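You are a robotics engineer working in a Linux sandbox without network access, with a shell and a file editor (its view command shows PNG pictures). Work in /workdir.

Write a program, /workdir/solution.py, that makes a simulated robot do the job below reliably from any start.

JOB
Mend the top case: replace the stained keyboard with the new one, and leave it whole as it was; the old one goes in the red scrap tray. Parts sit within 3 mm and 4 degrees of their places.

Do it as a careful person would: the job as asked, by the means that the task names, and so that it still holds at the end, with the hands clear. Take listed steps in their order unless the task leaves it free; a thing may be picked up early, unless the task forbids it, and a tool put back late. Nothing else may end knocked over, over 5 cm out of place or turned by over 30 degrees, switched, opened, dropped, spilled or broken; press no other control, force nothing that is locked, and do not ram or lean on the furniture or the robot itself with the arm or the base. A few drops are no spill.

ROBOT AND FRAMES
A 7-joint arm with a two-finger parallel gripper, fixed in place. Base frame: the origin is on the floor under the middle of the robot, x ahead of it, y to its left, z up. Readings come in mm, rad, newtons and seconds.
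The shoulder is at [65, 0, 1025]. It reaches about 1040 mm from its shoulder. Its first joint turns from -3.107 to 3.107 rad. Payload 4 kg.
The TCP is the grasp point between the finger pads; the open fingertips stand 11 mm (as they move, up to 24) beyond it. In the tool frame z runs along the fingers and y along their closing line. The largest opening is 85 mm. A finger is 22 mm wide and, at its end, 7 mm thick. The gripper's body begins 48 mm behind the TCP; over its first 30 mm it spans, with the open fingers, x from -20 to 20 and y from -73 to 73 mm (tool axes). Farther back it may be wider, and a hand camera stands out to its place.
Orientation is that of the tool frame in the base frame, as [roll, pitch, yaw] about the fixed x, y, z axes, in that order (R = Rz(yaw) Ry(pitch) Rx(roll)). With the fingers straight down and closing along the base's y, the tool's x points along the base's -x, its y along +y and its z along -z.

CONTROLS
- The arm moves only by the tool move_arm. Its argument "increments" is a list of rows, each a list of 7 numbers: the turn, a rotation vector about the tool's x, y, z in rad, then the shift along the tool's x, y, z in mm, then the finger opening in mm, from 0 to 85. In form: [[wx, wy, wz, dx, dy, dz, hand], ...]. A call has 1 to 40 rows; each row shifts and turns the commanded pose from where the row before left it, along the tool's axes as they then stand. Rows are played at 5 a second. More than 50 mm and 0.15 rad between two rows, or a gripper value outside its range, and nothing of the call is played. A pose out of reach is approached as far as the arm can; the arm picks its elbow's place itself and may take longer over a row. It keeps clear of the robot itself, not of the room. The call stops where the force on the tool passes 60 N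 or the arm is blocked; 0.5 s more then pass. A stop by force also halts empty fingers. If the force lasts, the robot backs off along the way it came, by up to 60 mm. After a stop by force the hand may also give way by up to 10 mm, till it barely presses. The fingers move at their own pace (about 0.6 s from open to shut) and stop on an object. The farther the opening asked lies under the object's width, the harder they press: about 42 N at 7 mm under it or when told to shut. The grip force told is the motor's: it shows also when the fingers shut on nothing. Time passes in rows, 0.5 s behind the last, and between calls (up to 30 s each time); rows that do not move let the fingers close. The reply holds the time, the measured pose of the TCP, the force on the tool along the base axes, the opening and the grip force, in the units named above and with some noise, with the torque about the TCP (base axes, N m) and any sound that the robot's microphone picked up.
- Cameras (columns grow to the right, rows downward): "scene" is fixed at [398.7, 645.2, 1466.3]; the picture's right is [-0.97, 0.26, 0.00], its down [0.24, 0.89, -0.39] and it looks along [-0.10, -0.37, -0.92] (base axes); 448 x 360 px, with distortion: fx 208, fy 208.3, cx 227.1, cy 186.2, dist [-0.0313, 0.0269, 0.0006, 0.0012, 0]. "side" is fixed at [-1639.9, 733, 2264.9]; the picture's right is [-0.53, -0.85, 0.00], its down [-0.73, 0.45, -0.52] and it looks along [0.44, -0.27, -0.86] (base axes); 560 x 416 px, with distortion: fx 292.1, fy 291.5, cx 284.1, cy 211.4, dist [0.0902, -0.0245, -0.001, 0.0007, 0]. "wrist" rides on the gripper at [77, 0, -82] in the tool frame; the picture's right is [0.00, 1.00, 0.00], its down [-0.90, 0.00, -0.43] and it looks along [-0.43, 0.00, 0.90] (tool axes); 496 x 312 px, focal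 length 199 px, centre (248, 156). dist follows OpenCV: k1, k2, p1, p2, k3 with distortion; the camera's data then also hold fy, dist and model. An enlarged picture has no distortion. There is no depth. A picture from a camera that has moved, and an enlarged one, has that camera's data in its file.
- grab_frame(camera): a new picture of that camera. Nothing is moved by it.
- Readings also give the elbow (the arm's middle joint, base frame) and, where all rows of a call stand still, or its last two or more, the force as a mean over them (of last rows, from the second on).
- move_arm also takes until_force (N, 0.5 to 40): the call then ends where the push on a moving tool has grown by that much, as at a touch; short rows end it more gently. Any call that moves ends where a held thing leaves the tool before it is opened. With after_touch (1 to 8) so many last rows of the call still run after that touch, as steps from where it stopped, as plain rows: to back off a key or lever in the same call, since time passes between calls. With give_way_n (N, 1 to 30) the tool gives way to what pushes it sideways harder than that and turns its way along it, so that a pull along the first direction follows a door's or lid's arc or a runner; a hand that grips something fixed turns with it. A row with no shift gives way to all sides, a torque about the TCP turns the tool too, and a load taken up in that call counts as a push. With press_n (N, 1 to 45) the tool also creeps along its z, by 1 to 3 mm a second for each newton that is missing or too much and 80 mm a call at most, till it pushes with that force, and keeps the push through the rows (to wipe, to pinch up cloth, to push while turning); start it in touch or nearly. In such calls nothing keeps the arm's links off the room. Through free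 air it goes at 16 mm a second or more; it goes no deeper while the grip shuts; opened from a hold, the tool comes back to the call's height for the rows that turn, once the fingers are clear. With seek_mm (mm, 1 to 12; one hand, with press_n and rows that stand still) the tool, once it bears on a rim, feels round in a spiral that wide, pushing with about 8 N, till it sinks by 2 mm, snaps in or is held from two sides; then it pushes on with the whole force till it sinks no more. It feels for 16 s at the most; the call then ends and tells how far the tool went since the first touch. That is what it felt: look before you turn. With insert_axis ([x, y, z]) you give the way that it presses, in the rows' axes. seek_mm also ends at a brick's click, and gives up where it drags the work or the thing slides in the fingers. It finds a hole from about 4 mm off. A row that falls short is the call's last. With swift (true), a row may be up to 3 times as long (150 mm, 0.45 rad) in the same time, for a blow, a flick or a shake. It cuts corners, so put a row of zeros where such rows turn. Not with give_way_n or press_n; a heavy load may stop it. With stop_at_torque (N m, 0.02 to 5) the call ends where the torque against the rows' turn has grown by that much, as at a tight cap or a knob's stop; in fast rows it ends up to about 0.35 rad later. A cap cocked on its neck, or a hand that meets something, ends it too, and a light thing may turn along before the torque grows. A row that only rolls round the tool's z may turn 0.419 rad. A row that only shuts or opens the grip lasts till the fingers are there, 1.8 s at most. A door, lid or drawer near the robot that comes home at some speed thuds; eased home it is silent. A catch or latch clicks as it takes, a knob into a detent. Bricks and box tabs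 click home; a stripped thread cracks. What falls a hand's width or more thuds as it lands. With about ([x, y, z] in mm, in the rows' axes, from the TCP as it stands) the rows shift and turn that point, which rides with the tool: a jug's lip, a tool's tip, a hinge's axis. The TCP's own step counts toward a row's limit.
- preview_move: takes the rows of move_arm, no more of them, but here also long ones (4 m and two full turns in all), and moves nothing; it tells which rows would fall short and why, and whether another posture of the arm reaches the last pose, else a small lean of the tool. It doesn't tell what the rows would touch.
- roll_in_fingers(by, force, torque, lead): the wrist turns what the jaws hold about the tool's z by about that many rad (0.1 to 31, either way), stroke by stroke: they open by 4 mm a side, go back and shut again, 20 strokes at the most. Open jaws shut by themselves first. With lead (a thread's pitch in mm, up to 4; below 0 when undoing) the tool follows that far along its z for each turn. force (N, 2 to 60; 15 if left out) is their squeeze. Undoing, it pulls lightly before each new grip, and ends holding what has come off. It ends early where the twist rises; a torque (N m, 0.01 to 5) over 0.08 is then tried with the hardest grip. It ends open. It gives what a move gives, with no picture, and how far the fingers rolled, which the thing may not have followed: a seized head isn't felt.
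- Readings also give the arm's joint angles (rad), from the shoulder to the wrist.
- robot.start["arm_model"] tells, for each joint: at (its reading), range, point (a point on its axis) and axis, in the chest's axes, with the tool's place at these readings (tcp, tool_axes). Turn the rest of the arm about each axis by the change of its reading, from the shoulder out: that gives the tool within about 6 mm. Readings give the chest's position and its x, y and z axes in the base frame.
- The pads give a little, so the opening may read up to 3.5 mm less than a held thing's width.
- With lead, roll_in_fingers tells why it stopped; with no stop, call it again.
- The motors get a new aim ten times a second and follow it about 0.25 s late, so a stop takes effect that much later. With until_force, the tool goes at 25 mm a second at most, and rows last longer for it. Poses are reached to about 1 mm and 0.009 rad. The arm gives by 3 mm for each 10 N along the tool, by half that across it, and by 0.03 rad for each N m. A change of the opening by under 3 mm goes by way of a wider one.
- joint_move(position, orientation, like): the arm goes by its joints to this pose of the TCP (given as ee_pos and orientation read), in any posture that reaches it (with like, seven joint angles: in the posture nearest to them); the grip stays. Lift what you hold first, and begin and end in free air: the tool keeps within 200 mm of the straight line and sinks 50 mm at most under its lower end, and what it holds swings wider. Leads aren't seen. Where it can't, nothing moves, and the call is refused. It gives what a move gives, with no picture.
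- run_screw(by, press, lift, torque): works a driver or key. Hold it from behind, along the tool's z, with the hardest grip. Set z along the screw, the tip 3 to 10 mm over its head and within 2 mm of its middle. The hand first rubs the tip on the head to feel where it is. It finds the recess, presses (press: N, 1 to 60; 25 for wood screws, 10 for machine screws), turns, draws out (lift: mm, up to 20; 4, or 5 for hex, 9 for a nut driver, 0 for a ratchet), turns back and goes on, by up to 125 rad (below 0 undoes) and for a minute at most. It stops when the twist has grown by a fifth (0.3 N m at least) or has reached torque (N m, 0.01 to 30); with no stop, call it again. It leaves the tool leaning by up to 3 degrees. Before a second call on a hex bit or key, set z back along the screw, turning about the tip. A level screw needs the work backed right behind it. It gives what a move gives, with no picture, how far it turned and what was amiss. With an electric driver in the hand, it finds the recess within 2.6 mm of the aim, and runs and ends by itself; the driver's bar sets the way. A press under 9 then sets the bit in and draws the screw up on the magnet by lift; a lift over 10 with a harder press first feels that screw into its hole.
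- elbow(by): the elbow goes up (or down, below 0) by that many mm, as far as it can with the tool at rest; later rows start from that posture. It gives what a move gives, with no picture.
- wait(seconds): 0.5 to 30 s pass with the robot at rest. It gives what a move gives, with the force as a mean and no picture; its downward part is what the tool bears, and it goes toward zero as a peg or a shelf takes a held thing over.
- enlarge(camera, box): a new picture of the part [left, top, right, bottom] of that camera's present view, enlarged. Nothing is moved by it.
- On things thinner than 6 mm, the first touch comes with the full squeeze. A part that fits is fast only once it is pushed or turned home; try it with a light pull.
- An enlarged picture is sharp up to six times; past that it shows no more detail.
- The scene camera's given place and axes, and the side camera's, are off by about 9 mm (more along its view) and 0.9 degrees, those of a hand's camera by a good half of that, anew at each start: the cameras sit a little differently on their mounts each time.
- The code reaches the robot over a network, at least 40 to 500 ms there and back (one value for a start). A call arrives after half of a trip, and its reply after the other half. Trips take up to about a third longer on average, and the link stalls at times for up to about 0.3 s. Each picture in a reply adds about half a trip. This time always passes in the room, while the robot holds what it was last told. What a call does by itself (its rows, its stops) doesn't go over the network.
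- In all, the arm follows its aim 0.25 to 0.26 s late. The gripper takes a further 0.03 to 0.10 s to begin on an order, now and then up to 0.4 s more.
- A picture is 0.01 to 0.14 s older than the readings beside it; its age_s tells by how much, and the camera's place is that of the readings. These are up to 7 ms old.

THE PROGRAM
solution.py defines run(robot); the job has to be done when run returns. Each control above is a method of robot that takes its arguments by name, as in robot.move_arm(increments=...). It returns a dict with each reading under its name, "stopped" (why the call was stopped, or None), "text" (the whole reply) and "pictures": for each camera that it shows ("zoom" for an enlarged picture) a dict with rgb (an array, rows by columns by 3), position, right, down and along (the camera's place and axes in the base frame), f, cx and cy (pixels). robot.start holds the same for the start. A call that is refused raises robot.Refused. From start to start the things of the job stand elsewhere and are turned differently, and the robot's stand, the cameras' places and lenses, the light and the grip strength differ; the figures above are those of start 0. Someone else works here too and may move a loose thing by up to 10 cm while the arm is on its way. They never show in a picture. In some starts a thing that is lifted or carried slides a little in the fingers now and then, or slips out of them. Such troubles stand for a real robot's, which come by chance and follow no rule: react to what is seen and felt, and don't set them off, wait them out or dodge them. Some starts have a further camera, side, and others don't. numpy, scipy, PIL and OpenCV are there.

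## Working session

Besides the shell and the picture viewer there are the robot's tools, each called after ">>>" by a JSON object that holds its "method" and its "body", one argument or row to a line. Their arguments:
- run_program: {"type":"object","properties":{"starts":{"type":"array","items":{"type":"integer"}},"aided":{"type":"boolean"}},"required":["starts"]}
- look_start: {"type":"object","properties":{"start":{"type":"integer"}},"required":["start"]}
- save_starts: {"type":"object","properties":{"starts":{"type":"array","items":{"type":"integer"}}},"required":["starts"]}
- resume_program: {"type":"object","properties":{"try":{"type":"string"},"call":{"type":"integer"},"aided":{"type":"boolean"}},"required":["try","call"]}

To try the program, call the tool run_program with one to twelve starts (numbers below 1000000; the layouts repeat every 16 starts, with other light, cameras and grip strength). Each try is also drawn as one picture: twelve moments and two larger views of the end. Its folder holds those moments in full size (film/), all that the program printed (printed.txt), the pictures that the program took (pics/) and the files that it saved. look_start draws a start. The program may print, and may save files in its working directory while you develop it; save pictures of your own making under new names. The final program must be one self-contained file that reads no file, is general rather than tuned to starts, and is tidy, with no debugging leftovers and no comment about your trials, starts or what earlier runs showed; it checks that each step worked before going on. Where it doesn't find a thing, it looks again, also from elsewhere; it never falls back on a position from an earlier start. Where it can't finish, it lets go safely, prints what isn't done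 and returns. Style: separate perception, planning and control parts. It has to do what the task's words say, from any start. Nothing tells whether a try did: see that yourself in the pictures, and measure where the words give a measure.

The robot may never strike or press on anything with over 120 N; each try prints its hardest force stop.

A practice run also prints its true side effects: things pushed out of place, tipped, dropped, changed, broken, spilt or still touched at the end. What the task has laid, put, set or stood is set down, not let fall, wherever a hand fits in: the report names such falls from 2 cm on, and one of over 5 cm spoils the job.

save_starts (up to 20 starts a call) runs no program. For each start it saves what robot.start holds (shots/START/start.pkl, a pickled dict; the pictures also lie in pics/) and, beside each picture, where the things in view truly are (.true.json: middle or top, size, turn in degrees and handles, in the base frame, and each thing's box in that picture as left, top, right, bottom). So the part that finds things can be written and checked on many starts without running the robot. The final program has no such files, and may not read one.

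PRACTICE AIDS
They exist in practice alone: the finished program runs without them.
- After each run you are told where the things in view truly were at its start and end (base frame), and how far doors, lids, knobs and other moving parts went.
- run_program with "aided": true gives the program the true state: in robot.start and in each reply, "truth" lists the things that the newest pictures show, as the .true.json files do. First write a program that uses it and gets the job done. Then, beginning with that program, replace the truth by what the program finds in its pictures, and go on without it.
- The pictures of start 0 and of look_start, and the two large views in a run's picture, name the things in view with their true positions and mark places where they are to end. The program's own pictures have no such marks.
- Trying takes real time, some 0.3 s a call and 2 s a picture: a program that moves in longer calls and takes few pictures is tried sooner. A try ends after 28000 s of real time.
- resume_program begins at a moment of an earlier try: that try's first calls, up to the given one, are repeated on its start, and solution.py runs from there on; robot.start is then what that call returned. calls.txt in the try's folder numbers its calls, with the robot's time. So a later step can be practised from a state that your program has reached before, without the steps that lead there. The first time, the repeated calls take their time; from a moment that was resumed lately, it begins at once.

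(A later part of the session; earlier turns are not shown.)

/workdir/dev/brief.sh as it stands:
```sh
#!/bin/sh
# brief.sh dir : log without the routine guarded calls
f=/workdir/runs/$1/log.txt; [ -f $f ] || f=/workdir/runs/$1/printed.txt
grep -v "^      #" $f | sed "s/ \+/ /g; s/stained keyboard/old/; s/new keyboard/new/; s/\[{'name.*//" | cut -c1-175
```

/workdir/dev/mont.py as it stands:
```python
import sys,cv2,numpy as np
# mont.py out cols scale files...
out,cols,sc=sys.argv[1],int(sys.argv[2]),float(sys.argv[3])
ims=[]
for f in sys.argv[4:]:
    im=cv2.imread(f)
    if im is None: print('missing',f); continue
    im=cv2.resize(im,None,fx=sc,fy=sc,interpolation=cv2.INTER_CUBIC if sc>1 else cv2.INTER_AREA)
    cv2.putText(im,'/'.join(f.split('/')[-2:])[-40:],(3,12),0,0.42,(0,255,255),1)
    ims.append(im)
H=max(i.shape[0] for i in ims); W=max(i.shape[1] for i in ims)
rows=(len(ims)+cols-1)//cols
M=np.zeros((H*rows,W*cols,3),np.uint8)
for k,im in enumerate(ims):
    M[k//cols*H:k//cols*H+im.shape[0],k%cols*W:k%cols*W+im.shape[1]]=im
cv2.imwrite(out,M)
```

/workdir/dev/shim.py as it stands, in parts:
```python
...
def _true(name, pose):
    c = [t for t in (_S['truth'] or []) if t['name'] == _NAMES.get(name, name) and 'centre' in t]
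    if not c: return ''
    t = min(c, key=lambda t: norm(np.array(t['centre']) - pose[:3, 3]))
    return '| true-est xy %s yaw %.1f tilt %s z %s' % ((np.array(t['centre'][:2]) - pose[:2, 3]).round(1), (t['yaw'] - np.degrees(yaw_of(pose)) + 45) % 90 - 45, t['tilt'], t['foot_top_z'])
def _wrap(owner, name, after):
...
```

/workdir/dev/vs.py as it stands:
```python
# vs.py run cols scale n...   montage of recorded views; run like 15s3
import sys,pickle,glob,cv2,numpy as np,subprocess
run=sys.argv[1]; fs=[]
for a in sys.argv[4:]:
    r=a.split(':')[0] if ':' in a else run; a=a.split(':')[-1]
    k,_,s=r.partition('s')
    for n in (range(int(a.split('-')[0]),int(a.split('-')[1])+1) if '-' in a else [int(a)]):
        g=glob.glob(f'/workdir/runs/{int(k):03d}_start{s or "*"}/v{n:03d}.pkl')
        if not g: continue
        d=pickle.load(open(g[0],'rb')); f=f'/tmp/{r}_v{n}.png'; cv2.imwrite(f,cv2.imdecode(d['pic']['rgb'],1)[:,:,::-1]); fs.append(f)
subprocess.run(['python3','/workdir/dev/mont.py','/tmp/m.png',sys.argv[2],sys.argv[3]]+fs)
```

```bash
cd /workdir; for s in 2 3; do echo == $s; dev/brief.sh 016_start$s | sed 's/ rp\[[^]]*\]//; s/true-est //' | cut -c1-140 | awk 'NR>3' | head -48; done
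```

```text
== 2
 cal [448.27 505.7 748.88] y-44.98 sup 0.96 corr [-1.46 2.8 -0.5 ] [-2.29 2.3 4.72] | xy [0.7 0.3] yaw -0.0 tilt 0 z [758.0, 770.0]
 cal [448.34 505.82 749.6 ] y-44.96 sup 0.84 corr [-1.15 3.07 -0.59] [-2.47 2.39 4.45] | xy [0.7 0.2] yaw -0.0 tilt 0 z [758.0, 770.0]
 v20 cap near right cap True 1.00 [164.26 -44.82 15.9 ] y90.00 | xy [1.1 1. ] yaw -0.0 tilt 0 z [760.0, 771.0]
PUT near right cap [ 150. -190. -4.5] y90.00
 v22 identify 0.90 upright [ 150.12 -189.44 -6.44] y0.00 | xy [0.3 0.3] yaw -0.0 tilt 0 z [740.0, 751.0]
 v23 identify 0.66 upright [ 149.79 -189.09 -4.32] y0.00 | xy [ 0.3 -0.2] yaw -0.0 tilt 0 z [740.0, 751.0]
 located near right cap upright [ 149.79 -189.09 -4.32] y0.00 | xy [ 0.3 -0.2] yaw -0.0 tilt 0 z [740.0, 751.0]
 v24 cap near right cap False 0.33 [ 149.79 -189.09 -4.32] y90.00 | xy [ 0.3 -0.2] yaw -0.0 tilt 0 z [740.0, 751.0]
 take FAILED near right cap
 v26 identify 1.00 upright [ 149.76 -188.74 -4.07] y-0.00 | xy [ 0.1 -0.4] yaw -0.0 tilt 0 z [740.0, 751.0]
 v27 identify 0.82 upright [ 149.77 -188.77 -3.57] y0.00 | xy [ 0.1 -0.4] yaw -0.0 tilt 0 z [740.0, 751.0]
 located near right cap upright [ 149.77 -188.77 -3.57] y0.00 | xy [ 0.1 -0.4] yaw -0.0 tilt 0 z [740.0, 751.0]
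 v28 cap near right cap False 0.33 [ 149.77 -188.77 -3.57] y90.00 | xy [ 0.1 -0.4] yaw -0.0 tilt 0 z [740.0, 751.0]
 take FAILED near right cap
 v30 identify 1.00 upright [ 149.74 -188.97 -3.76] y0.00 | xy [ 0.2 -0.3] yaw -0.0 tilt 0 z [740.0, 751.0]
 v31 identify 0.89 upright [ 149.78 -188.98 -3.87] y0.00 | xy [ 0.2 -0.3] yaw -0.0 tilt 0 z [740.0, 751.0]
 located near right cap upright [ 149.78 -188.98 -3.87] y0.00 | xy [ 0.2 -0.3] yaw -0.0 tilt 0 z [740.0, 751.0]
 v32 cap near right cap False 0.25 [ 149.78 -188.98 -3.87] y90.00 | xy [ 0.2 -0.3] yaw -0.0 tilt 0 z [740.0, 751.0]
 take FAILED near right cap
 v34 identify 1.00 upright [ 149.74 -188.91 -3.59] y0.00 | xy [ 0.2 -0.3] yaw -0.0 tilt 0 z [740.0, 751.0]
 v35 identify 0.80 upright [ 149.72 -188.92 -4.06] y0.00 | xy [ 0.2 -0.3] yaw -0.0 tilt 0 z [740.0, 751.0]
 located near right cap upright [ 149.72 -188.92 -4.06] y0.00 | xy [ 0.2 -0.3] yaw -0.0 tilt 0 z [740.0, 751.0]
 v36 cap near right cap False 0.25 [ 149.72 -188.92 -4.06] y90.00 | xy [ 0.2 -0.3] yaw -0.0 tilt 0 z [740.0, 751.0]
 take FAILED near right cap
 v38 identify 1.00 upright [ 149.62 -188.92 -3.59] y0.00 | xy [ 0.3 -0.4] yaw -0.0 tilt 0 z [740.0, 751.0]
 v39 identify 0.84 upright [ 149.65 -188.93 -3.79] y0.00 | xy [ 0.3 -0.4] yaw -0.0 tilt 0 z [740.0, 751.0]
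 located near right cap upright [ 149.65 -188.93 -3.79] y0.00 | xy [ 0.3 -0.4] yaw -0.0 tilt 0 z [740.0, 751.0]
 v40 cap near right cap False 0.21 [ 149.65 -188.93 -3.79] y90.00 | xy [ 0.3 -0.4] yaw -0.0 tilt 0 z [740.0, 751.0]
 take FAILED near right cap
 v42 identify 1.00 upright [ 150.07 -188.76 -3.82] y-0.00 | xy [-0.1 -0.2] yaw -0.0 tilt 0 z [740.0, 751.0]
 v43 identify 0.82 upright [ 150. -188.76 -3.77] y-0.00 | xy [-0.1 -0.3] yaw -0.0 tilt 0 z [740.0, 751.0]
 located near right cap upright [ 150. -188.76 -3.77] y-0.00 | xy [-0.1 -0.3] yaw -0.0 tilt 0 z [740.0, 751.0]
 v44 cap near right cap False 0.33 [ 150. -188.76 -3.77] y90.00 | xy [-0.1 -0.3] yaw -0.0 tilt 0 z [740.0, 751.0]
 take FAILED near right cap
 v46 identify 1.00 upright [ 149.95 -188.78 -3.69] y-0.00 | xy [-0. -0.3] yaw -0.0 tilt 0 z [740.0, 751.0]
 v47 identify 0.82 upright [ 149.91 -188.79 -3.46] y0.00 | xy [-0. -0.3] yaw -0.0 tilt 0 z [740.0, 751.0]
 located near right cap upright [ 149.91 -188.79 -3.46] y0.00 | xy [-0. -0.3] yaw -0.0 tilt 0 z [740.0, 751.0]
 v48 cap near right cap True 0.38 [ 149.87 -188.92 -3.46] y90.00 | xy [ 0.1 -0.2] yaw -0.0 tilt 0 z [740.0, 751.0]
 v49 cap near right cap True 1.00 [107.94 -82.83 8.5 ] y90.00 | xy [0.8 1.1] yaw -0.0 tilt 0 z [753.0, 764.0]
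 v50 cap far right cap True 0.96 [164.11 43.42 15.9 ] y90.00 | xy [0.9 0.4] yaw -0.0 tilt 0 z [760.0, 771.0]
PUT far right cap [100. -10. 15.4] y90.00
 v52 identify 0.50 upright [101.65 -11.38 2.86] y0.00 | xy [0.8 3.1] yaw -0.0 tilt 0 z [760.0, 771.0]
 v53 identify 0.54 lying down [-10.59 -23.26 15.1 ] y0.28 | xy [ 88.6 -67.8] yaw -0.3 tilt 0 z [760.0, 771.0]
 v54 identify 0.35 lying down [180.34 90.22 7.46] y61.10 | xy [-126.7 -13.2] yaw 28.9 tilt 0 z [760.0, 771.0]
 v55 identify 0.27 lying down [ 10.76 -35.27 9.36] y95.22 | xy [ 82. -44.3] yaw -5.3 tilt 0 z [760.0, 771.0]
 v56 identify 0.35 lying down [ 11.57 -10.64 4.12] y113.20 | xy [ 64. -61.1] yaw -23.2 tilt 0 z [760.0, 771.0]
 v58 identify 0.50 upright [ 96.44 -14.15 -2.95] y-0.00 | xy [6.4 1.3] yaw -0.0 tilt 0 z [760.0, 771.0]
 v59 identify 0.31 lying down [ 10.48 -35.37 10.3 ] y118.92 | xy [ 82.2 -44.4] yaw -29.0 tilt 0 z [760.0, 771.0]
== 3
 cal [524.88 -9.99 748.77] y-90.03 sup 0.96 corr [-8.95 -4.57 4.32] [-4.71 0.56 0.96] | xy [ 0.1 -0. ] yaw 0.0 tilt 0 z [758.0, 770.0]
 cal [524.95 -9.93 749.8 ] y-89.92 sup 0.88 corr [-8.49 -3.74 3.09] [-5.05 0.9 0.19] | xy [ 0.1 -0.1] yaw -0.1 tilt 0 z [758.0, 770.0]
 v20 cap near right cap True 1.00 [164.08 -44.86 15.9 ] y90.00 | xy [0.7 0.1] yaw -0.1 tilt 0 z [760.0, 771.0]
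PUT near right cap [ 150. -190. -4.5] y90.00
 v22 identify 0.90 upright [ 150.82 -190.7 -7.7 ] y0.00 | xy [1.5 0. ] yaw -0.1 tilt 0 z [740.0, 751.0]
 v23 identify 0.70 upright [ 150.6 -190.15 -4.62] y0.00 | xy [ 1. -0.2] yaw -0.1 tilt 0 z [740.0, 751.0]
 located near right cap upright [ 150.6 -190.15 -4.62] y0.00 | xy [ 1. -0.2] yaw -0.1 tilt 0 z [740.0, 751.0]
 v24 cap near right cap False 0.25 [ 150.6 -190.15 -4.62] y90.00 | xy [ 1. -0.2] yaw -0.1 tilt 0 z [740.0, 751.0]
 take FAILED near right cap
 v26 identify 1.00 upright [ 150.38 -189.75 -4.32] y-0.00 | xy [ 0.6 -0.4] yaw -0.1 tilt 0 z [740.0, 751.0]
 v27 identify 0.84 upright [ 150.37 -189.77 -3.92] y0.00 | xy [ 0.6 -0.4] yaw -0.1 tilt 0 z [740.0, 751.0]
 located near right cap upright [ 150.37 -189.77 -3.92] y0.00 | xy [ 0.6 -0.4] yaw -0.1 tilt 0 z [740.0, 751.0]
 v28 cap near right cap True 0.46 [ 150.47 -189.77 -3.92] y90.00 | xy [ 0.6 -0.3] yaw -0.1 tilt 0 z [740.0, 751.0]
 v29 cap near right cap True 1.00 [107.62 -82.22 8.5 ] y90.00 | xy [ 0.1 -0.3] yaw -0.1 tilt 0 z [753.0, 764.0]
 v30 cap far right cap True 0.92 [164.03 43.44 15.9 ] y90.00 | xy [ 0.4 -0.1] yaw -0.1 tilt 0 z [760.0, 771.0]
PUT far right cap [100. -10. 15.4] y90.00
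 v32 identify 0.45 upright [102.88 -14.12 1.43] y0.00 | xy [3. 1.8] yaw -0.1 tilt 0 z [760.0, 771.0]
 v33 identify 0.54 lying down [-10.81 -23.35 14.1 ] y0.42 | xy [ 12.4 -111.9] yaw -0.5 tilt 0 z [760.0, 771.0]
 v34 identify 0.38 lying down [ 12.18 -35.83 11.04] y85.99 | xy [ 24.9 -88.8] yaw 3.9 tilt 0 z [760.0, 771.0]
 v35 identify 0.38 lying down [181. 91.29 5.67] y85.10 | xy [-102.5 79.8] yaw 4.8 tilt 0 z [760.0, 771.0]
 v36 identify 0.46 lying down [ 4.41 -16.75 4.41] y100.41 | xy [ 5.8 -96.6] yaw -10.5 tilt 0 z [760.0, 771.0]
 v38 identify 0.42 lying down [ 98.88 -15.46 5.6 ] y0.97 | xy [ 4.4 -2.2] yaw -1.0 tilt 0 z [760.0, 771.0]
 v39 identify 0.38 lying down [ -0.34 -30.71 11.59] y153.83 | xy [ 19.8 -101.4] yaw 26.1 tilt 0 z [760.0, 771.0]
 v40 identify 0.31 lying down [ 10.11 -36.68 8.58] y105.99 | xy [ 25.7 -90.9] yaw -16.1 tilt 0 z [760.0, 771.0]
 v41 identify 0.31 lying down [184.53 92.87 6.81] y-41.50 | xy [-104.1 83.3] yaw 41.4 tilt 0 z [760.0, 771.0]
 v42 identify 0.35 lying down [ 14.65 -10.68 9.2 ] y-0.57 | xy [ -0.3 -86.4] yaw 0.5 tilt 0 z [760.0, 771.0]
 v44 identify 0.42 lying down [ -23.31 -100.69 3.8 ] y92.81 | xy [ 18.8 -131.2] yaw -2.9 tilt 0 z [753.0, 764.0]
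 v45 identify 0.91 upright [100.44 -9.92 13.28] y-0.00 | xy [-1.2 -0.6] yaw -0.1 tilt 0 z [760.0, 771.0]
 v46 identify 0.74 upright [100.56 -11.21 15.86] y0.00 | xy [ 0.1 -0.5] yaw -0.1 tilt 0 z [760.0, 771.0]
 located far right cap upright [100.56 -11.21 15.86] y0.00 | xy [ 0.1 -0.5] yaw -0.1 tilt 0 z [760.0, 771.0]
 v47 cap far right cap True 0.83 [100.55 -11.37 15.86] y90.00 | xy [ 0.3 -0.5] yaw -0.1 tilt 0 z [760.0, 771.0]
 v48 cap far right cap True 1.00 [146.25 -82.02 8.5 ] y90.00 | xy [0.9 0.3] yaw -0.1 tilt 0 z [753.0, 764.0]
 v49 cap far left cap False 0.67 [-164. 44. 17.5] y90.00 | xy [ 0.3 -0.1] yaw -0.1 tilt 0 z [762.0, 773.0]
PUT far left cap [ -30. -135. 8.5] y90.00
 v51 identify 0.65 lying down [ -23.56 -101. -5.76] y89.71 | xy [-33.9 6.5] yaw 0.2 tilt 0 z [753.0, 764.0]
 v52 identify 0.50 lying down [ -25.65 -102.19 -0.99] y179.32 | xy [-32.7 4.4] yaw 0.6 tilt 0 z [753.0, 764.0]
 v53 identify 0.46 lying down [ -28.38 -137.91 -2.78] y123.41 | xy [3. 1.7] yaw -33.5 tilt 0 z [753.0, 764.0]
 v54 identify 0.54 lying down [-34.84 -87.96 10.76] y0.07 | xy [-46.9 -4.8] yaw -0.1 tilt 0 z [753.0, 764.0]
 v55 identify 0.31 lying down [ 8.41 -35.19 8.07] y-0.22 | xy [-99.8 38.4] yaw 0.1 tilt 0 z [753.0, 764.0]
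 v56 identify 0.38 lying down [-18.79 -87.19 9.37] y88.86 | xy [-47.7 11.3] yaw 1.1 tilt 0 z [753.0, 764.0]
 v58 identify 0.62 lying down [ -23.29 -101.03 -3.45] y90.72 | xy [-33.9 6.8] yaw -0.8 tilt 0 z [753.0, 764.0]
 v59 identify 0.44 lying down [ -25.42 -102.33 -1.04] y179.65 | xy [-32.6 4.7] yaw 0.3 tilt 0 z [753.0, 764.0]
 v60 identify 0.91 upright [ -28.6 -135.88 5.76] y0.00 | xy [1. 1.5] yaw -0.1 tilt 0 z [753.0, 764.0]
 v61 identify 0.67 upright [ -29.93 -135.02 8.87] y0.00 | xy [0.1 0.2] yaw -0.1 tilt 0 z [753.0, 764.0]
 located far left cap upright [ -29.93 -135.02 8.87] y0.00 | xy [0.1 0.2] yaw -0.1 tilt 0 z [753.0, 764.0]
 v62 cap far left cap True 0.62 [ -30. -134.96 8.87] y90.00 | xy [0. 0.1] yaw -0.1 tilt 0 z [753.0, 764.0]
 v63 cap far left cap True 1.00 [-145.84 -82.04 8.5 ] y90.00 | xy [0.3 0.2] yaw -0.1 tilt 0 z [753.0, 764.0]
 v64 cap near left cap False 0.17 [-164. -44. 17.5] y90.00 | xy [ 0.3 -0. ] yaw -0.1 tilt 0 z [762.0, 773.0]
```

```bash
cd /workdir && for s in 2 3; do echo == $s; dev/brief.sh 016_start$s | sed 's/ rp\[[^]]*\]//; s/true-est //' | cut -c1-125 | awk '/TIP/{f=1} f' | head -16; done; python3 dev/vs.py 16s3 5 0.64 22 24 32 38 44 45 46 51 53 60 61 64 70-77
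```

```text
== 2
TIP
 v83 cap near left cap True 1.00 [-72.01 -87.17 9.02] y180.00 | xy [-0.8 1. ] yaw -0.0 tilt 0 z [753.0, 764.0]
 v85 identify 0.50 lying down [ -22.14 -102.36 -10.09] y90.60 | xy [-20.3 45. ] yaw -0.6 tilt 90 z [751.0, 767.0]
 v86 identify 1.00 lying down [-68.8 -85.86 14.01] y0.45 | xy [1. 0.3] yaw -0.5 tilt 90 z [751.0, 767.0]
 v87 identify 0.74 lying down [-68.74 -85.79 10.41] y0.32 | xy [0.9 0.3] yaw -0.4 tilt 90 z [751.0, 767.0]
 located near left cap lying down [-68.74 -85.79 10.41] y0.32 | xy [0.9 0.3] yaw -0.4 tilt 90 z [751.0, 767.0]
 v88 cap near left cap True 0.83 [-69.18 -85.54 10.41] y-179.49 | xy [ 1.1 -0.2] yaw -0.5 tilt 90 z [751.0, 767.0]
 v90 identify 0.42 lying down [ -25.8 -100.93 3.23] y89.12 | xy [-17.8 39.4] yaw 23.8 tilt 180 z [753.0, 764.0]
 v91 identify 0.62 lying down [ 12.09 -19.69 12.66] y0.45 | xy [-102. 8.7] yaw 22.5 tilt 180 z [753.0, 764.0]
 v92 identify 0.42 lying down [ 11.53 -19.7 12.67] y-179.42 | xy [-101.6 8.3] yaw 22.4 tilt 180 z [753.0, 764.0]
 v93 identify 0.46 lying down [-34.68 -86.48 10.45] y90.16 | xy [-21.7 22.9] yaw 22.8 tilt 180 z [753.0, 764.0]
 v94 identify 0.31 lying down [-185.55 -142.95 6.91] y147.73 | xy [71. 15.2] yaw 32.2 tilt 0 z [753.0, 764.0]
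 v95 identify 0.42 lying down [ -7.11 -15.16 9.89] y12.80 | xy [-91.6 -8.1] yaw 10.2 tilt 180 z [753.0, 764.0]
 v97 identify 0.58 lying down [ -23.82 -101.29 -2.26] y90.62 | xy [-18.9 41. ] yaw 22.3 tilt 180 z [753.0, 764.0]
 v98 identify 0.44 lying down [ -25.27 -102.71 -1.49] y179.57 | xy [-16.9 41. ] yaw 23.4 tilt 180 z [753.0, 764.0]
 v99 identify 0.58 lying down [ 12.25 -20.2 14.1 ] y-0.37 | xy [-101.7 9.1] yaw 23.3 tilt 180 z [753.0, 764.0]
== 3
TIP
 v72 cap near left cap True 0.81 [-73.08 -88.13 9.77] y-180.00 | xy [ 0.3 -0. ] yaw -0.1 tilt 0 z [753.0, 764.0]
 v74 identify 0.62 lying down [ -22.66 -101.7 -9.21] y89.90 | xy [16.8 48.4] yaw 0.0 tilt 87 z [751.0, 767.0]
 v75 identify 0.46 lying down [ -25.65 -102.28 -1.27] y178.07 | xy [17.4 45.4] yaw 1.9 tilt 87 z [751.0, 767.0]
 v76 identify 1.00 lying down [-70.76 -85.42 13.57] y1.22 | xy [0.6 0.3] yaw -1.3 tilt 87 z [751.0, 767.0]
 v77 identify 0.68 lying down [-70.79 -85.29 9.76] y1.10 | xy [0.4 0.3] yaw -1.2 tilt 87 z [751.0, 767.0]
 located near left cap lying down [-70.79 -85.29 9.76] y1.10 | xy [0.4 0.3] yaw -1.2 tilt 87 z [751.0, 767.0]
 v78 cap near left cap True 0.83 [-71.31 -85.37 9.76] y-178.31 | xy [ 0.5 -0.3] yaw -1.8 tilt 87 z [751.0, 767.0]
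 take FAILED near left cap
 v80 identify 0.42 lying down [ -24.03 -101.52 -4.15] y88.02 | xy [25.6 45. ] yaw 13.9 tilt 87 z [751.0, 767.0]
 v81 identify 1.00 lying down [-68.97 -76.2 13.08] y5.39 | xy [0.3 0.1] yaw 6.5 tilt 87 z [751.0, 767.0]
 v82 identify 0.67 lying down [-68.83 -76.02 10. ] y4.79 | xy [0.2 0.2] yaw 7.1 tilt 87 z [751.0, 767.0]
 located near left cap lying down [-68.83 -76.02 10. ] y4.79 | xy [0.2 0.2] yaw 7.1 tilt 87 z [751.0, 767.0]
 MOVE FELL SHORT (np.float64(6.6289306304063755), np.float64(0.10673141378162707)) [-77.03 -76.71 67.54] y-175.21 [-0.304, 1.
 MOVE FELL SHORT (np.float64(8.305460474107212), np.float64(0.0988272612911101)) [-77.03 -76.71 63.42] y-175.21 [-0.302, 1.49
 v83 cap near left cap True 0.79 [-69.5 -76.22 10. ] y-174.50 | xy [ 0.4 -0.5] yaw 6.4 tilt 87 z [751.0, 767.0]
```

View /tmp/m.png

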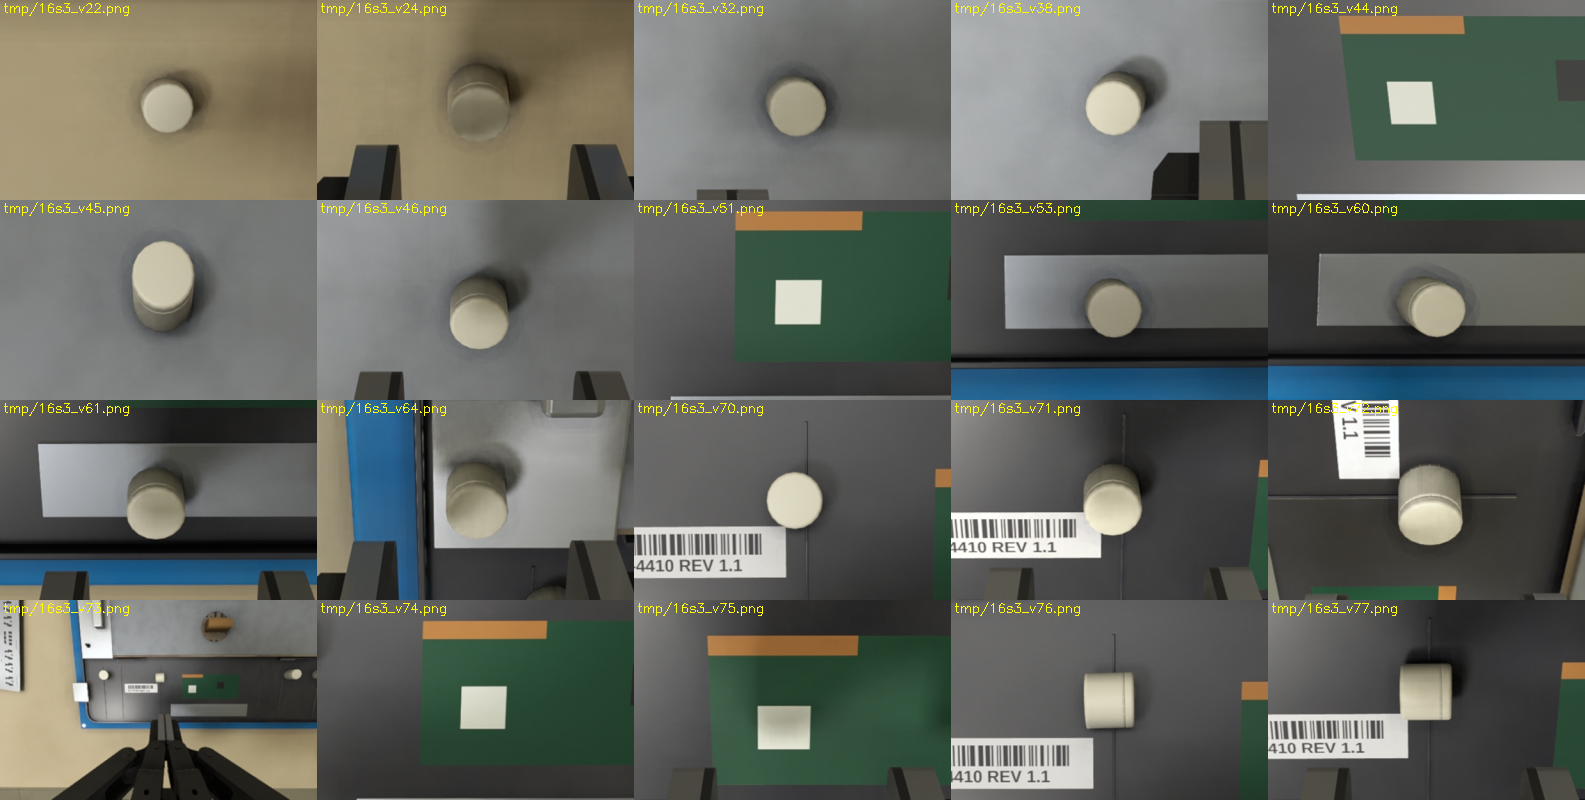

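```bash
cd /workdir && ls && ls src dev && wc -l src/* && cat build.sh
```

```text
build.sh
dev
pics
runs
shots
solution.py
src
start0
dev:
ba0.py
base.py
brief.sh
exp.py
lib.py
log.sh
maps.py
meas.py
mont.py
restore.py
shim.py
sub.py
t_cal.py
t_cal2.py
t_find.py
t_geo.py
t_kb.py
t_parts.py
vs.py
x1.py
x2.py
x3.py
x4.py
x5.py

src:
a_geometry.py
b_models.py
c_see.py
d_find.py
e_plan.py
f_control.py
g_job.py
  103 src/a_geometry.py
   40 src/b_models.py
  204 src/c_see.py
  298 src/d_find.py
  166 src/e_plan.py
  142 src/f_control.py
  525 src/g_job.py
 1478 total
#!/bin/sh
# build.sh [dev]
cd /workdir
cat src/[a-g]_*.py > solution.py
[ "$1" = dev ] && cat dev/shim.py >> solution.py
python3 -c "import ast;ast.parse(open('solution.py').read())" && wc -l solution.py
```

```bash
cd /workdir && cat src/a_*.py src/b_*.py src/c_*.py
```

```text
"""Replace the stained keyboard of a laptop top case with the new one.

The stack comes apart from the top (four caps, bracket, backing plate, keyboard) and goes
together again in reverse. Lengths are in mm, angles in rad, poses are 4 x 4 matrices.
"""
from collections import namedtuple

import cv2
import numpy as np
from scipy import ndimage
from scipy.optimize import least_squares
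from scipy.spatial.transform import Rotation

inv = np.linalg.inv
norm = np.linalg.norm


class Unfinished(Exception):
    """The job cannot go on."""


# ======================================================================================
# Geometry
# ======================================================================================

def frame(rotation=np.eye(3), position=(0, 0, 0)):
    pose = np.eye(4)
    pose[:3, :3], pose[:3, 3] = rotation, position
    return pose


def twist(values):
    """Pose from a rotation vector followed by a shift."""
    return frame(Rotation.from_rotvec(values[:3]).as_matrix(), values[3:6])


def untwist(pose):
    return np.r_[Rotation.from_matrix(pose[:3, :3]).as_rotvec(), pose[:3, 3]]


def flat(x=0.0, y=0.0, z=0.0, yaw=0.0):
    return twist([0, 0, yaw, x, y, z])


def apply(pose, points):
    return np.asarray(points, float) @ pose[:3, :3].T + pose[:3, 3]


def raised(pose, by):
    return flat(z=by) @ pose


def level(pose, z):
    return flat(pose[0, 3], pose[1, 3], z, yaw_of(pose))


def apart(pose, other):
    """Distance between two poses as seen from above."""
    return norm(pose[:2, 3] - other[:2, 3])


def yaw_of(pose):
    return np.arctan2(pose[1, 0], pose[0, 0])


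def tilt_of(pose):
    return np.arccos(np.clip(pose[2, 2], -1, 1))


def wrap(angle):
    return (angle + np.pi) % (2 * np.pi) - np.pi


def unit(vectors):
    return vectors / np.maximum(norm(vectors, axis=-1, keepdims=True), 1e-9)


def corners(size):
    return np.array([[a * size[0] / 2, b * size[1] / 2, 0] for a in (-1, 1) for b in (-1, 1)])


def line_edge(start, end, piece):
    """Rows of middle, half tangent and outward normal; the inside lies to the left."""
    start, end = np.array(start, float), np.array(end, float)
    count = max(1, round(norm(end - start) / piece))
    half = (end - start) / (2 * count)
    outward = unit(np.cross(half, [0, 0, 1]))
    return np.array([[start + (2 * i + 1) * half, half, outward] for i in range(count)])


def box_edge(size, middle=(0, 0, 0), piece=16.0, rounding=2.0):
    x, y = size[0] / 2, size[1] / 2
    a, b = x - rounding, y - rounding
    sides = [((-a, -y), (a, -y)), ((x, -b), (x, b)), ((a, y), (-a, y)), ((-x, b), (-x, -b))]
    return np.vstack([line_edge(np.add([*p, 0], middle), np.add([*q, 0], middle), piece)
                      for p, q in sides])


def round_edge(radius, middle=(0, 0, 0), count=24, hole=False):
    angles = np.arange(count) * 2 * np.pi / count
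    out = np.stack([np.cos(angles), np.sin(angles), 0 * angles], 1)
    half = np.cross([0, 0, 1], out) * radius * np.pi / count
    return np.stack([middle + radius * out, half, -out if hole else out], 1)


# ======================================================================================
# What the things are like
# ======================================================================================

FINGER_REACH = 24.0        # from the TCP to the tips of nearly shut fingers
FINGER_WIDTH = 22.0
HANDLE_WIDTH = 12.0        # caps, ribs and tabs alike
READY_OPENING = 28.0

BLUE, RED, GREEN, IVORY = (-1, 0, 1), (1, -1, 0), (-1, 1, 0), (1, 1, -1)

# The case's frame lies in the middle of the keyboard bay, level with the top of the blue
# holder. Its x runs along the keyboard and its y points away from the palm rest.
USUAL_BENCH_HEIGHT = 740.0
BENCH, CASE_FLOOR, KEYBOARD_TOP, PLATE_TOP, BRACKET_TOP, PIN_TOP = -10.0, 3.0, 8.4, 9.9, 11.4, 19.5
HOLDER_SIZE, HOLDER_MIDDLE = (384, 264), (0, -30, 0)
HOLDER_EDGE = box_edge(HOLDER_SIZE, np.add(HOLDER_MIDDLE, [0, 0, -0.4]), piece=10, rounding=8)
TRACKPAD_BOARD = (0, -100, CASE_FLOOR)

TRAY_SIZE, TRAY_HEIGHT, TRAY_FLOOR = (350, 155), 24.0, 4.0
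TRAY_EDGE = box_edge(TRAY_SIZE, rounding=20)

# A cap's frame is level and lies in its middle. The x of a lying cap runs along its axis.
CAP_RADIUS, CAP_HEIGHT = 6.1, 11.0
CAP_SEATS = {'near right cap': (164, -44, 15.9), 'far right cap': (164, 44, 15.9),
             'far left cap': (-164, 44, 17.5), 'near left cap': (-164, -44, 17.5)}
UPRIGHT, LYING_DOWN, UPSIDE_DOWN = 'upright', 'lying down', 'upside down'
WALL_SIZE, WALL_MIDDLE = (356, 236), (0, -30, 0)

# A flat part's frame lies in the middle of its upper face, with x along its length and its
# handle. outline and holes are edge models.
Shape = namedtuple('Shape', 'size thickness handle handle_size holes seat')
KEYBOARD = Shape((310, 116), 5.4, (0, -22), (28, 16), None, flat(z=KEYBOARD_TOP))
PLATE = Shape((342, 112), 1.5, (0, 24), (89, 9.8), round_edge(18, (0, -22, 0), hole=True),
              flat(z=PLATE_TOP))
BRACKET = Shape((120, 40), 1.5, (0, -7), (48, 9.5),
                np.vstack([round_edge(3.1, (x, 11, 0), 10, hole=True) for x in (-44, 44)]),
                flat(-153, 0, BRACKET_TOP, np.pi / 2))


# ======================================================================================
# Perception: pictures
# ======================================================================================

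def camera_pose(picture):
    axes = np.stack([picture['right'], picture['down'], picture['along']], 1)
    return frame(Rotation.from_matrix(axes).as_matrix(), picture['position'])


class HandCamera:
    """The wrist camera's mount as given, and the correction that calibration finds."""

    def __init__(self, mount):
        self.mount = mount
        self.correction = np.eye(4)
        self.doubt = 7.0

    def in_tool(self):
        return self.mount @ self.correction


class View:
    """A picture that tells its colour at points of the room."""

    def __init__(self, picture, hand=None, opening=0.0):
        self.rgb = np.asarray(picture['rgb'], np.float32)
        self.given = camera_pose(picture)
        self.focal = np.array([picture['f'], picture.get('fy', picture['f'])], float)
        self.centre = np.array([picture['cx'], picture['cy']], float)
        self.distortion = picture.get('dist')
        self.hand, self.opening = hand, opening
        self.left_out = []         # pose and size of patches that are to be taken as not shown

    @property
    def pose(self):
        return self.given @ self.hand.correction if self.hand else self.given

    @property
    def tool(self):
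        return self.given @ inv(self.hand.mount)

    def pixels(self, points):
        local = apply(inv(self.pose), points)
        xy = local[..., :2] / np.maximum(local[..., 2:], 1e-3)
        if self.distortion is not None:
            k1, k2, p1, p2, k3 = self.distortion
            xy = np.clip(xy, -2, 2)
            x, y = xy[..., 0], xy[..., 1]
            r2 = x * x + y * y
            gain = np.where(r2 < 3, 1 + r2 * (k1 + r2 * (k2 + r2 * k3)), 9)
            xy = np.stack([x * gain + 2 * p1 * x * y + p2 * (r2 + 2 * x * x),
                           y * gain + 2 * p2 * x * y + p1 * (r2 + 2 * y * y)], -1)
        return np.clip(xy * self.focal + self.centre, -1e4, 1e4)

    def behind_gripper(self, points):
        """True where the line of sight crosses the outline of the narrowly opened fingers."""
        eye = self.hand.in_tool()[:3, 3]
        local = apply(inv(self.tool), points)
        rays = local - eye
        hits = eye + rays * ((eye[0] - FINGER_WIDTH / 2) / np.maximum(-rays[..., :1], 1e-3))
        y, z = np.abs(hits[..., 1]) - self.hand.doubt, hits[..., 2] - self.hand.doubt
        half = self.opening / 2
        outline = np.interp(z, [-62, -27, -17, -14, 11, 13, 21],
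                            [62 + half / 3, half + 34, half + 30, half + 13, half + 12,
                             half + 7, half + 7])
        between = (np.abs(local[..., 1]) < half - 1) & (z > -15)
        return (z < 21) & (y < outline) & ~between

    def sample(self, points):
        """Colours at a grid of points, and which of them the picture shows."""
        points = np.asarray(points, float)
        at = (self.pixels(points) - 0.5).astype(np.float32)
        height, width = self.rgb.shape[:2]
        shown = ((at >= 1) & (at <= [width - 2, height - 2])).all(-1)
        if self.hand:
            shown &= ~self.behind_gripper(points)
        for pose, size in self.left_out:
            shown &= (2 * np.abs(apply(inv(pose), points)[..., :2]) > size).any(-1)
        rows = at.reshape(-1, at.shape[-2], 2)
        colours = cv2.remap(self.rgb, rows, None, cv2.INTER_CUBIC, borderMode=cv2.BORDER_REPLICATE)
        return colours.reshape(points.shape), shown

    def grain(self, points):
        """Width of a pixel at these points."""
        return apply(inv(self.pose), points)[..., 2] / self.focal[0]

    def plan(self, pose, size, scale):
        """The xy plane of a pose, drawn true to scale: x by columns and y by rows."""
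        x, y = (np.arange(-round(s / 2 / scale), round(s / 2 / scale) + 1) * scale for s in size)
        return self.sample(apply(pose, np.stack([*np.meshgrid(x, y), np.zeros((len(y), len(x)))], -1)))


# ======================================================================================
# Perception: fitting poses
# ======================================================================================

# Model points, each seen on a plane through the camera (normals in the camera's axes).
Marks = namedtuple('Marks', 'view points planes grain tried')
Fit = namedtuple('Fit', 'pose support')


def sight_planes(view, pose, points, along, across):
    to_camera = inv(view.pose) @ pose
    turn = to_camera[:3, :3].T
    planes = unit(np.cross(apply(to_camera, points), along @ turn))
    return planes * np.sign(np.sum(planes * (across @ turn), 1, keepdims=True))


def peak_offset(before, peak, after):
    return np.clip(0.5 * (after - before) / np.maximum(2 * peak - before - after, 1e-9), -1, 1)


def edge_marks(view, pose, edge, span, tint=None):
    """Looks up to span to either side of each piece of a model edge for its picture.

    With a tint, the edge is where that colour falls most steeply. Without, it is the
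    first clear change of colour that is met from the inside."""
    grain = view.grain(apply(pose, edge[:, 0]))
    edge, grain = edge[grain > 0], grain[grain > 0]
    if not len(edge):
        return Marks(view, np.zeros((0, 3)), np.zeros((0, 3)), grain, 0)
    middle, half, outward = edge[:, 0], edge[:, 1], edge[:, 2]
    pixel = np.median(grain)
    step = max(pixel / 3, span / 60)
    across = np.arange(-np.ceil(span / step) - 5, np.ceil(span / step) + 6) * step
    along = np.linspace(-0.9, 0.9, 9)
    grid = (middle[:, None, None] + along[:, None, None] * half[:, None, None]
            + across[:, None] * outward[:, None, None])
    colours, shown = view.sample(apply(pose, grid))
    shown = shown.all(1)
    slope = ndimage.gaussian_filter1d(np.median(colours, 1), 1.5, axis=1, order=1, mode='nearest')
    slope = (norm(slope, axis=2) if tint is None else -slope @ unit(np.array(tint, float))) * 3
    inner = slope[:, 1:-1]
    peaks = (inner >= slope[:, :-2]) & (inner > slope[:, 2:]) & (np.abs(across[1:-1]) <= span)
    strength = np.where(peaks & shown[:, :-2] & shown[:, 2:], inner, 0)
    least = np.maximum(strength.max(1) * (0.3 if tint is None else 1), 3.0)
    clear = strength >= least[:, None]
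    in_view = shown[:, np.abs(across) <= min(span, 3 * pixel)].all(1)
    rows = np.flatnonzero(clear.any(1) & in_view)
    at = clear[rows].argmax(1) + 1
    shift = across[at] + step * peak_offset(*(slope[rows, at + i] for i in (-1, 0, 1)))
    seen = middle[rows] + shift[:, None] * outward[rows]
    return Marks(view, middle[rows], sight_planes(view, pose, seen, half[rows], outward[rows]),
                 grain[rows], in_view.sum())


def misfit(marks, pose, correction=None):
    """Distance of each model point from its plane, in pixels."""
    camera = marks.view.pose if correction is None else marks.view.given @ correction
    off = np.sum(marks.planes * apply(inv(camera) @ pose, marks.points), 1)
    return off / np.hypot(marks.grain, 0.25)


def robust_solve(residuals, priors, count, width):
    """Least squares that gives up on residuals far beyond width."""
    values = np.zeros(count)
    for scale in (4 * width, 2 * width, width):
        weights = 1 / (1 + (residuals(values) / scale) ** 2)
        values = least_squares(lambda v: np.r_[weights * residuals(v) / width, priors(v)], values,
                               x_scale='jac', max_nfev=6).x
    return values


def fit_pose(views, guess, measure, spans, slack):
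    """Refines a pose. slack is how far each of its six values may be expected to be off."""
    pose, marks = guess, []
    for span in spans:
        marks = [measure(view, pose, span) for view in views]
        if sum(len(m.points) for m in marks) < 6:
            return Fit(guess, 0.0)
        start = pose
        change = robust_solve(
            lambda v: np.concatenate([misfit(m, start @ twist(v)) for m in marks]),
            lambda v: untwist(inv(guess) @ start @ twist(v)) / slack, 6,
            max(0.4, 0.15 * span / np.median(np.concatenate([m.grain for m in marks]))))
        pose = start @ twist(change)
    agree = sum((np.abs(misfit(m, pose)) < 0.8).sum() for m in marks)
    return Fit(pose, agree / max(sum(m.tried for m in marks), 12))


def calibrate(views, case, hand, spans, height_slack):
    """Finds the hand camera's true mount and the case's pose together, from the holder's edge."""
    spread, height = 0.0, case[2, 3]
    for span in spans:
        marks = [edge_marks(view, case, HOLDER_EDGE, span, BLUE) for view in views]
        start, correction = case, hand.correction

        def residuals(v):
            pose, mount = start @ flat(*v[:4]), correction @ twist(v[4:10])
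            return np.concatenate([misfit(m, pose, mount) + spread + v[10] for m in marks])

        def priors(v):
            mount = untwist(correction @ twist(v[4:10]))
            return np.r_[mount / [0.03, 0.03, 0.03, 10, 10, 20], (spread + v[10]) / 0.1,
                         (start[2, 3] + v[2] - height) / height_slack]

        values = robust_solve(residuals, priors, 11, max(0.3, 0.15 * span))
        support = (np.abs(residuals(values)) < 0.8).sum() / max(sum(m.tried for m in marks), 1)
        case, hand.correction = start @ flat(*values[:4]), correction @ twist(values[4:10])
        spread += values[10]
    hand.doubt = 2.0
    return Fit(case, support)
```

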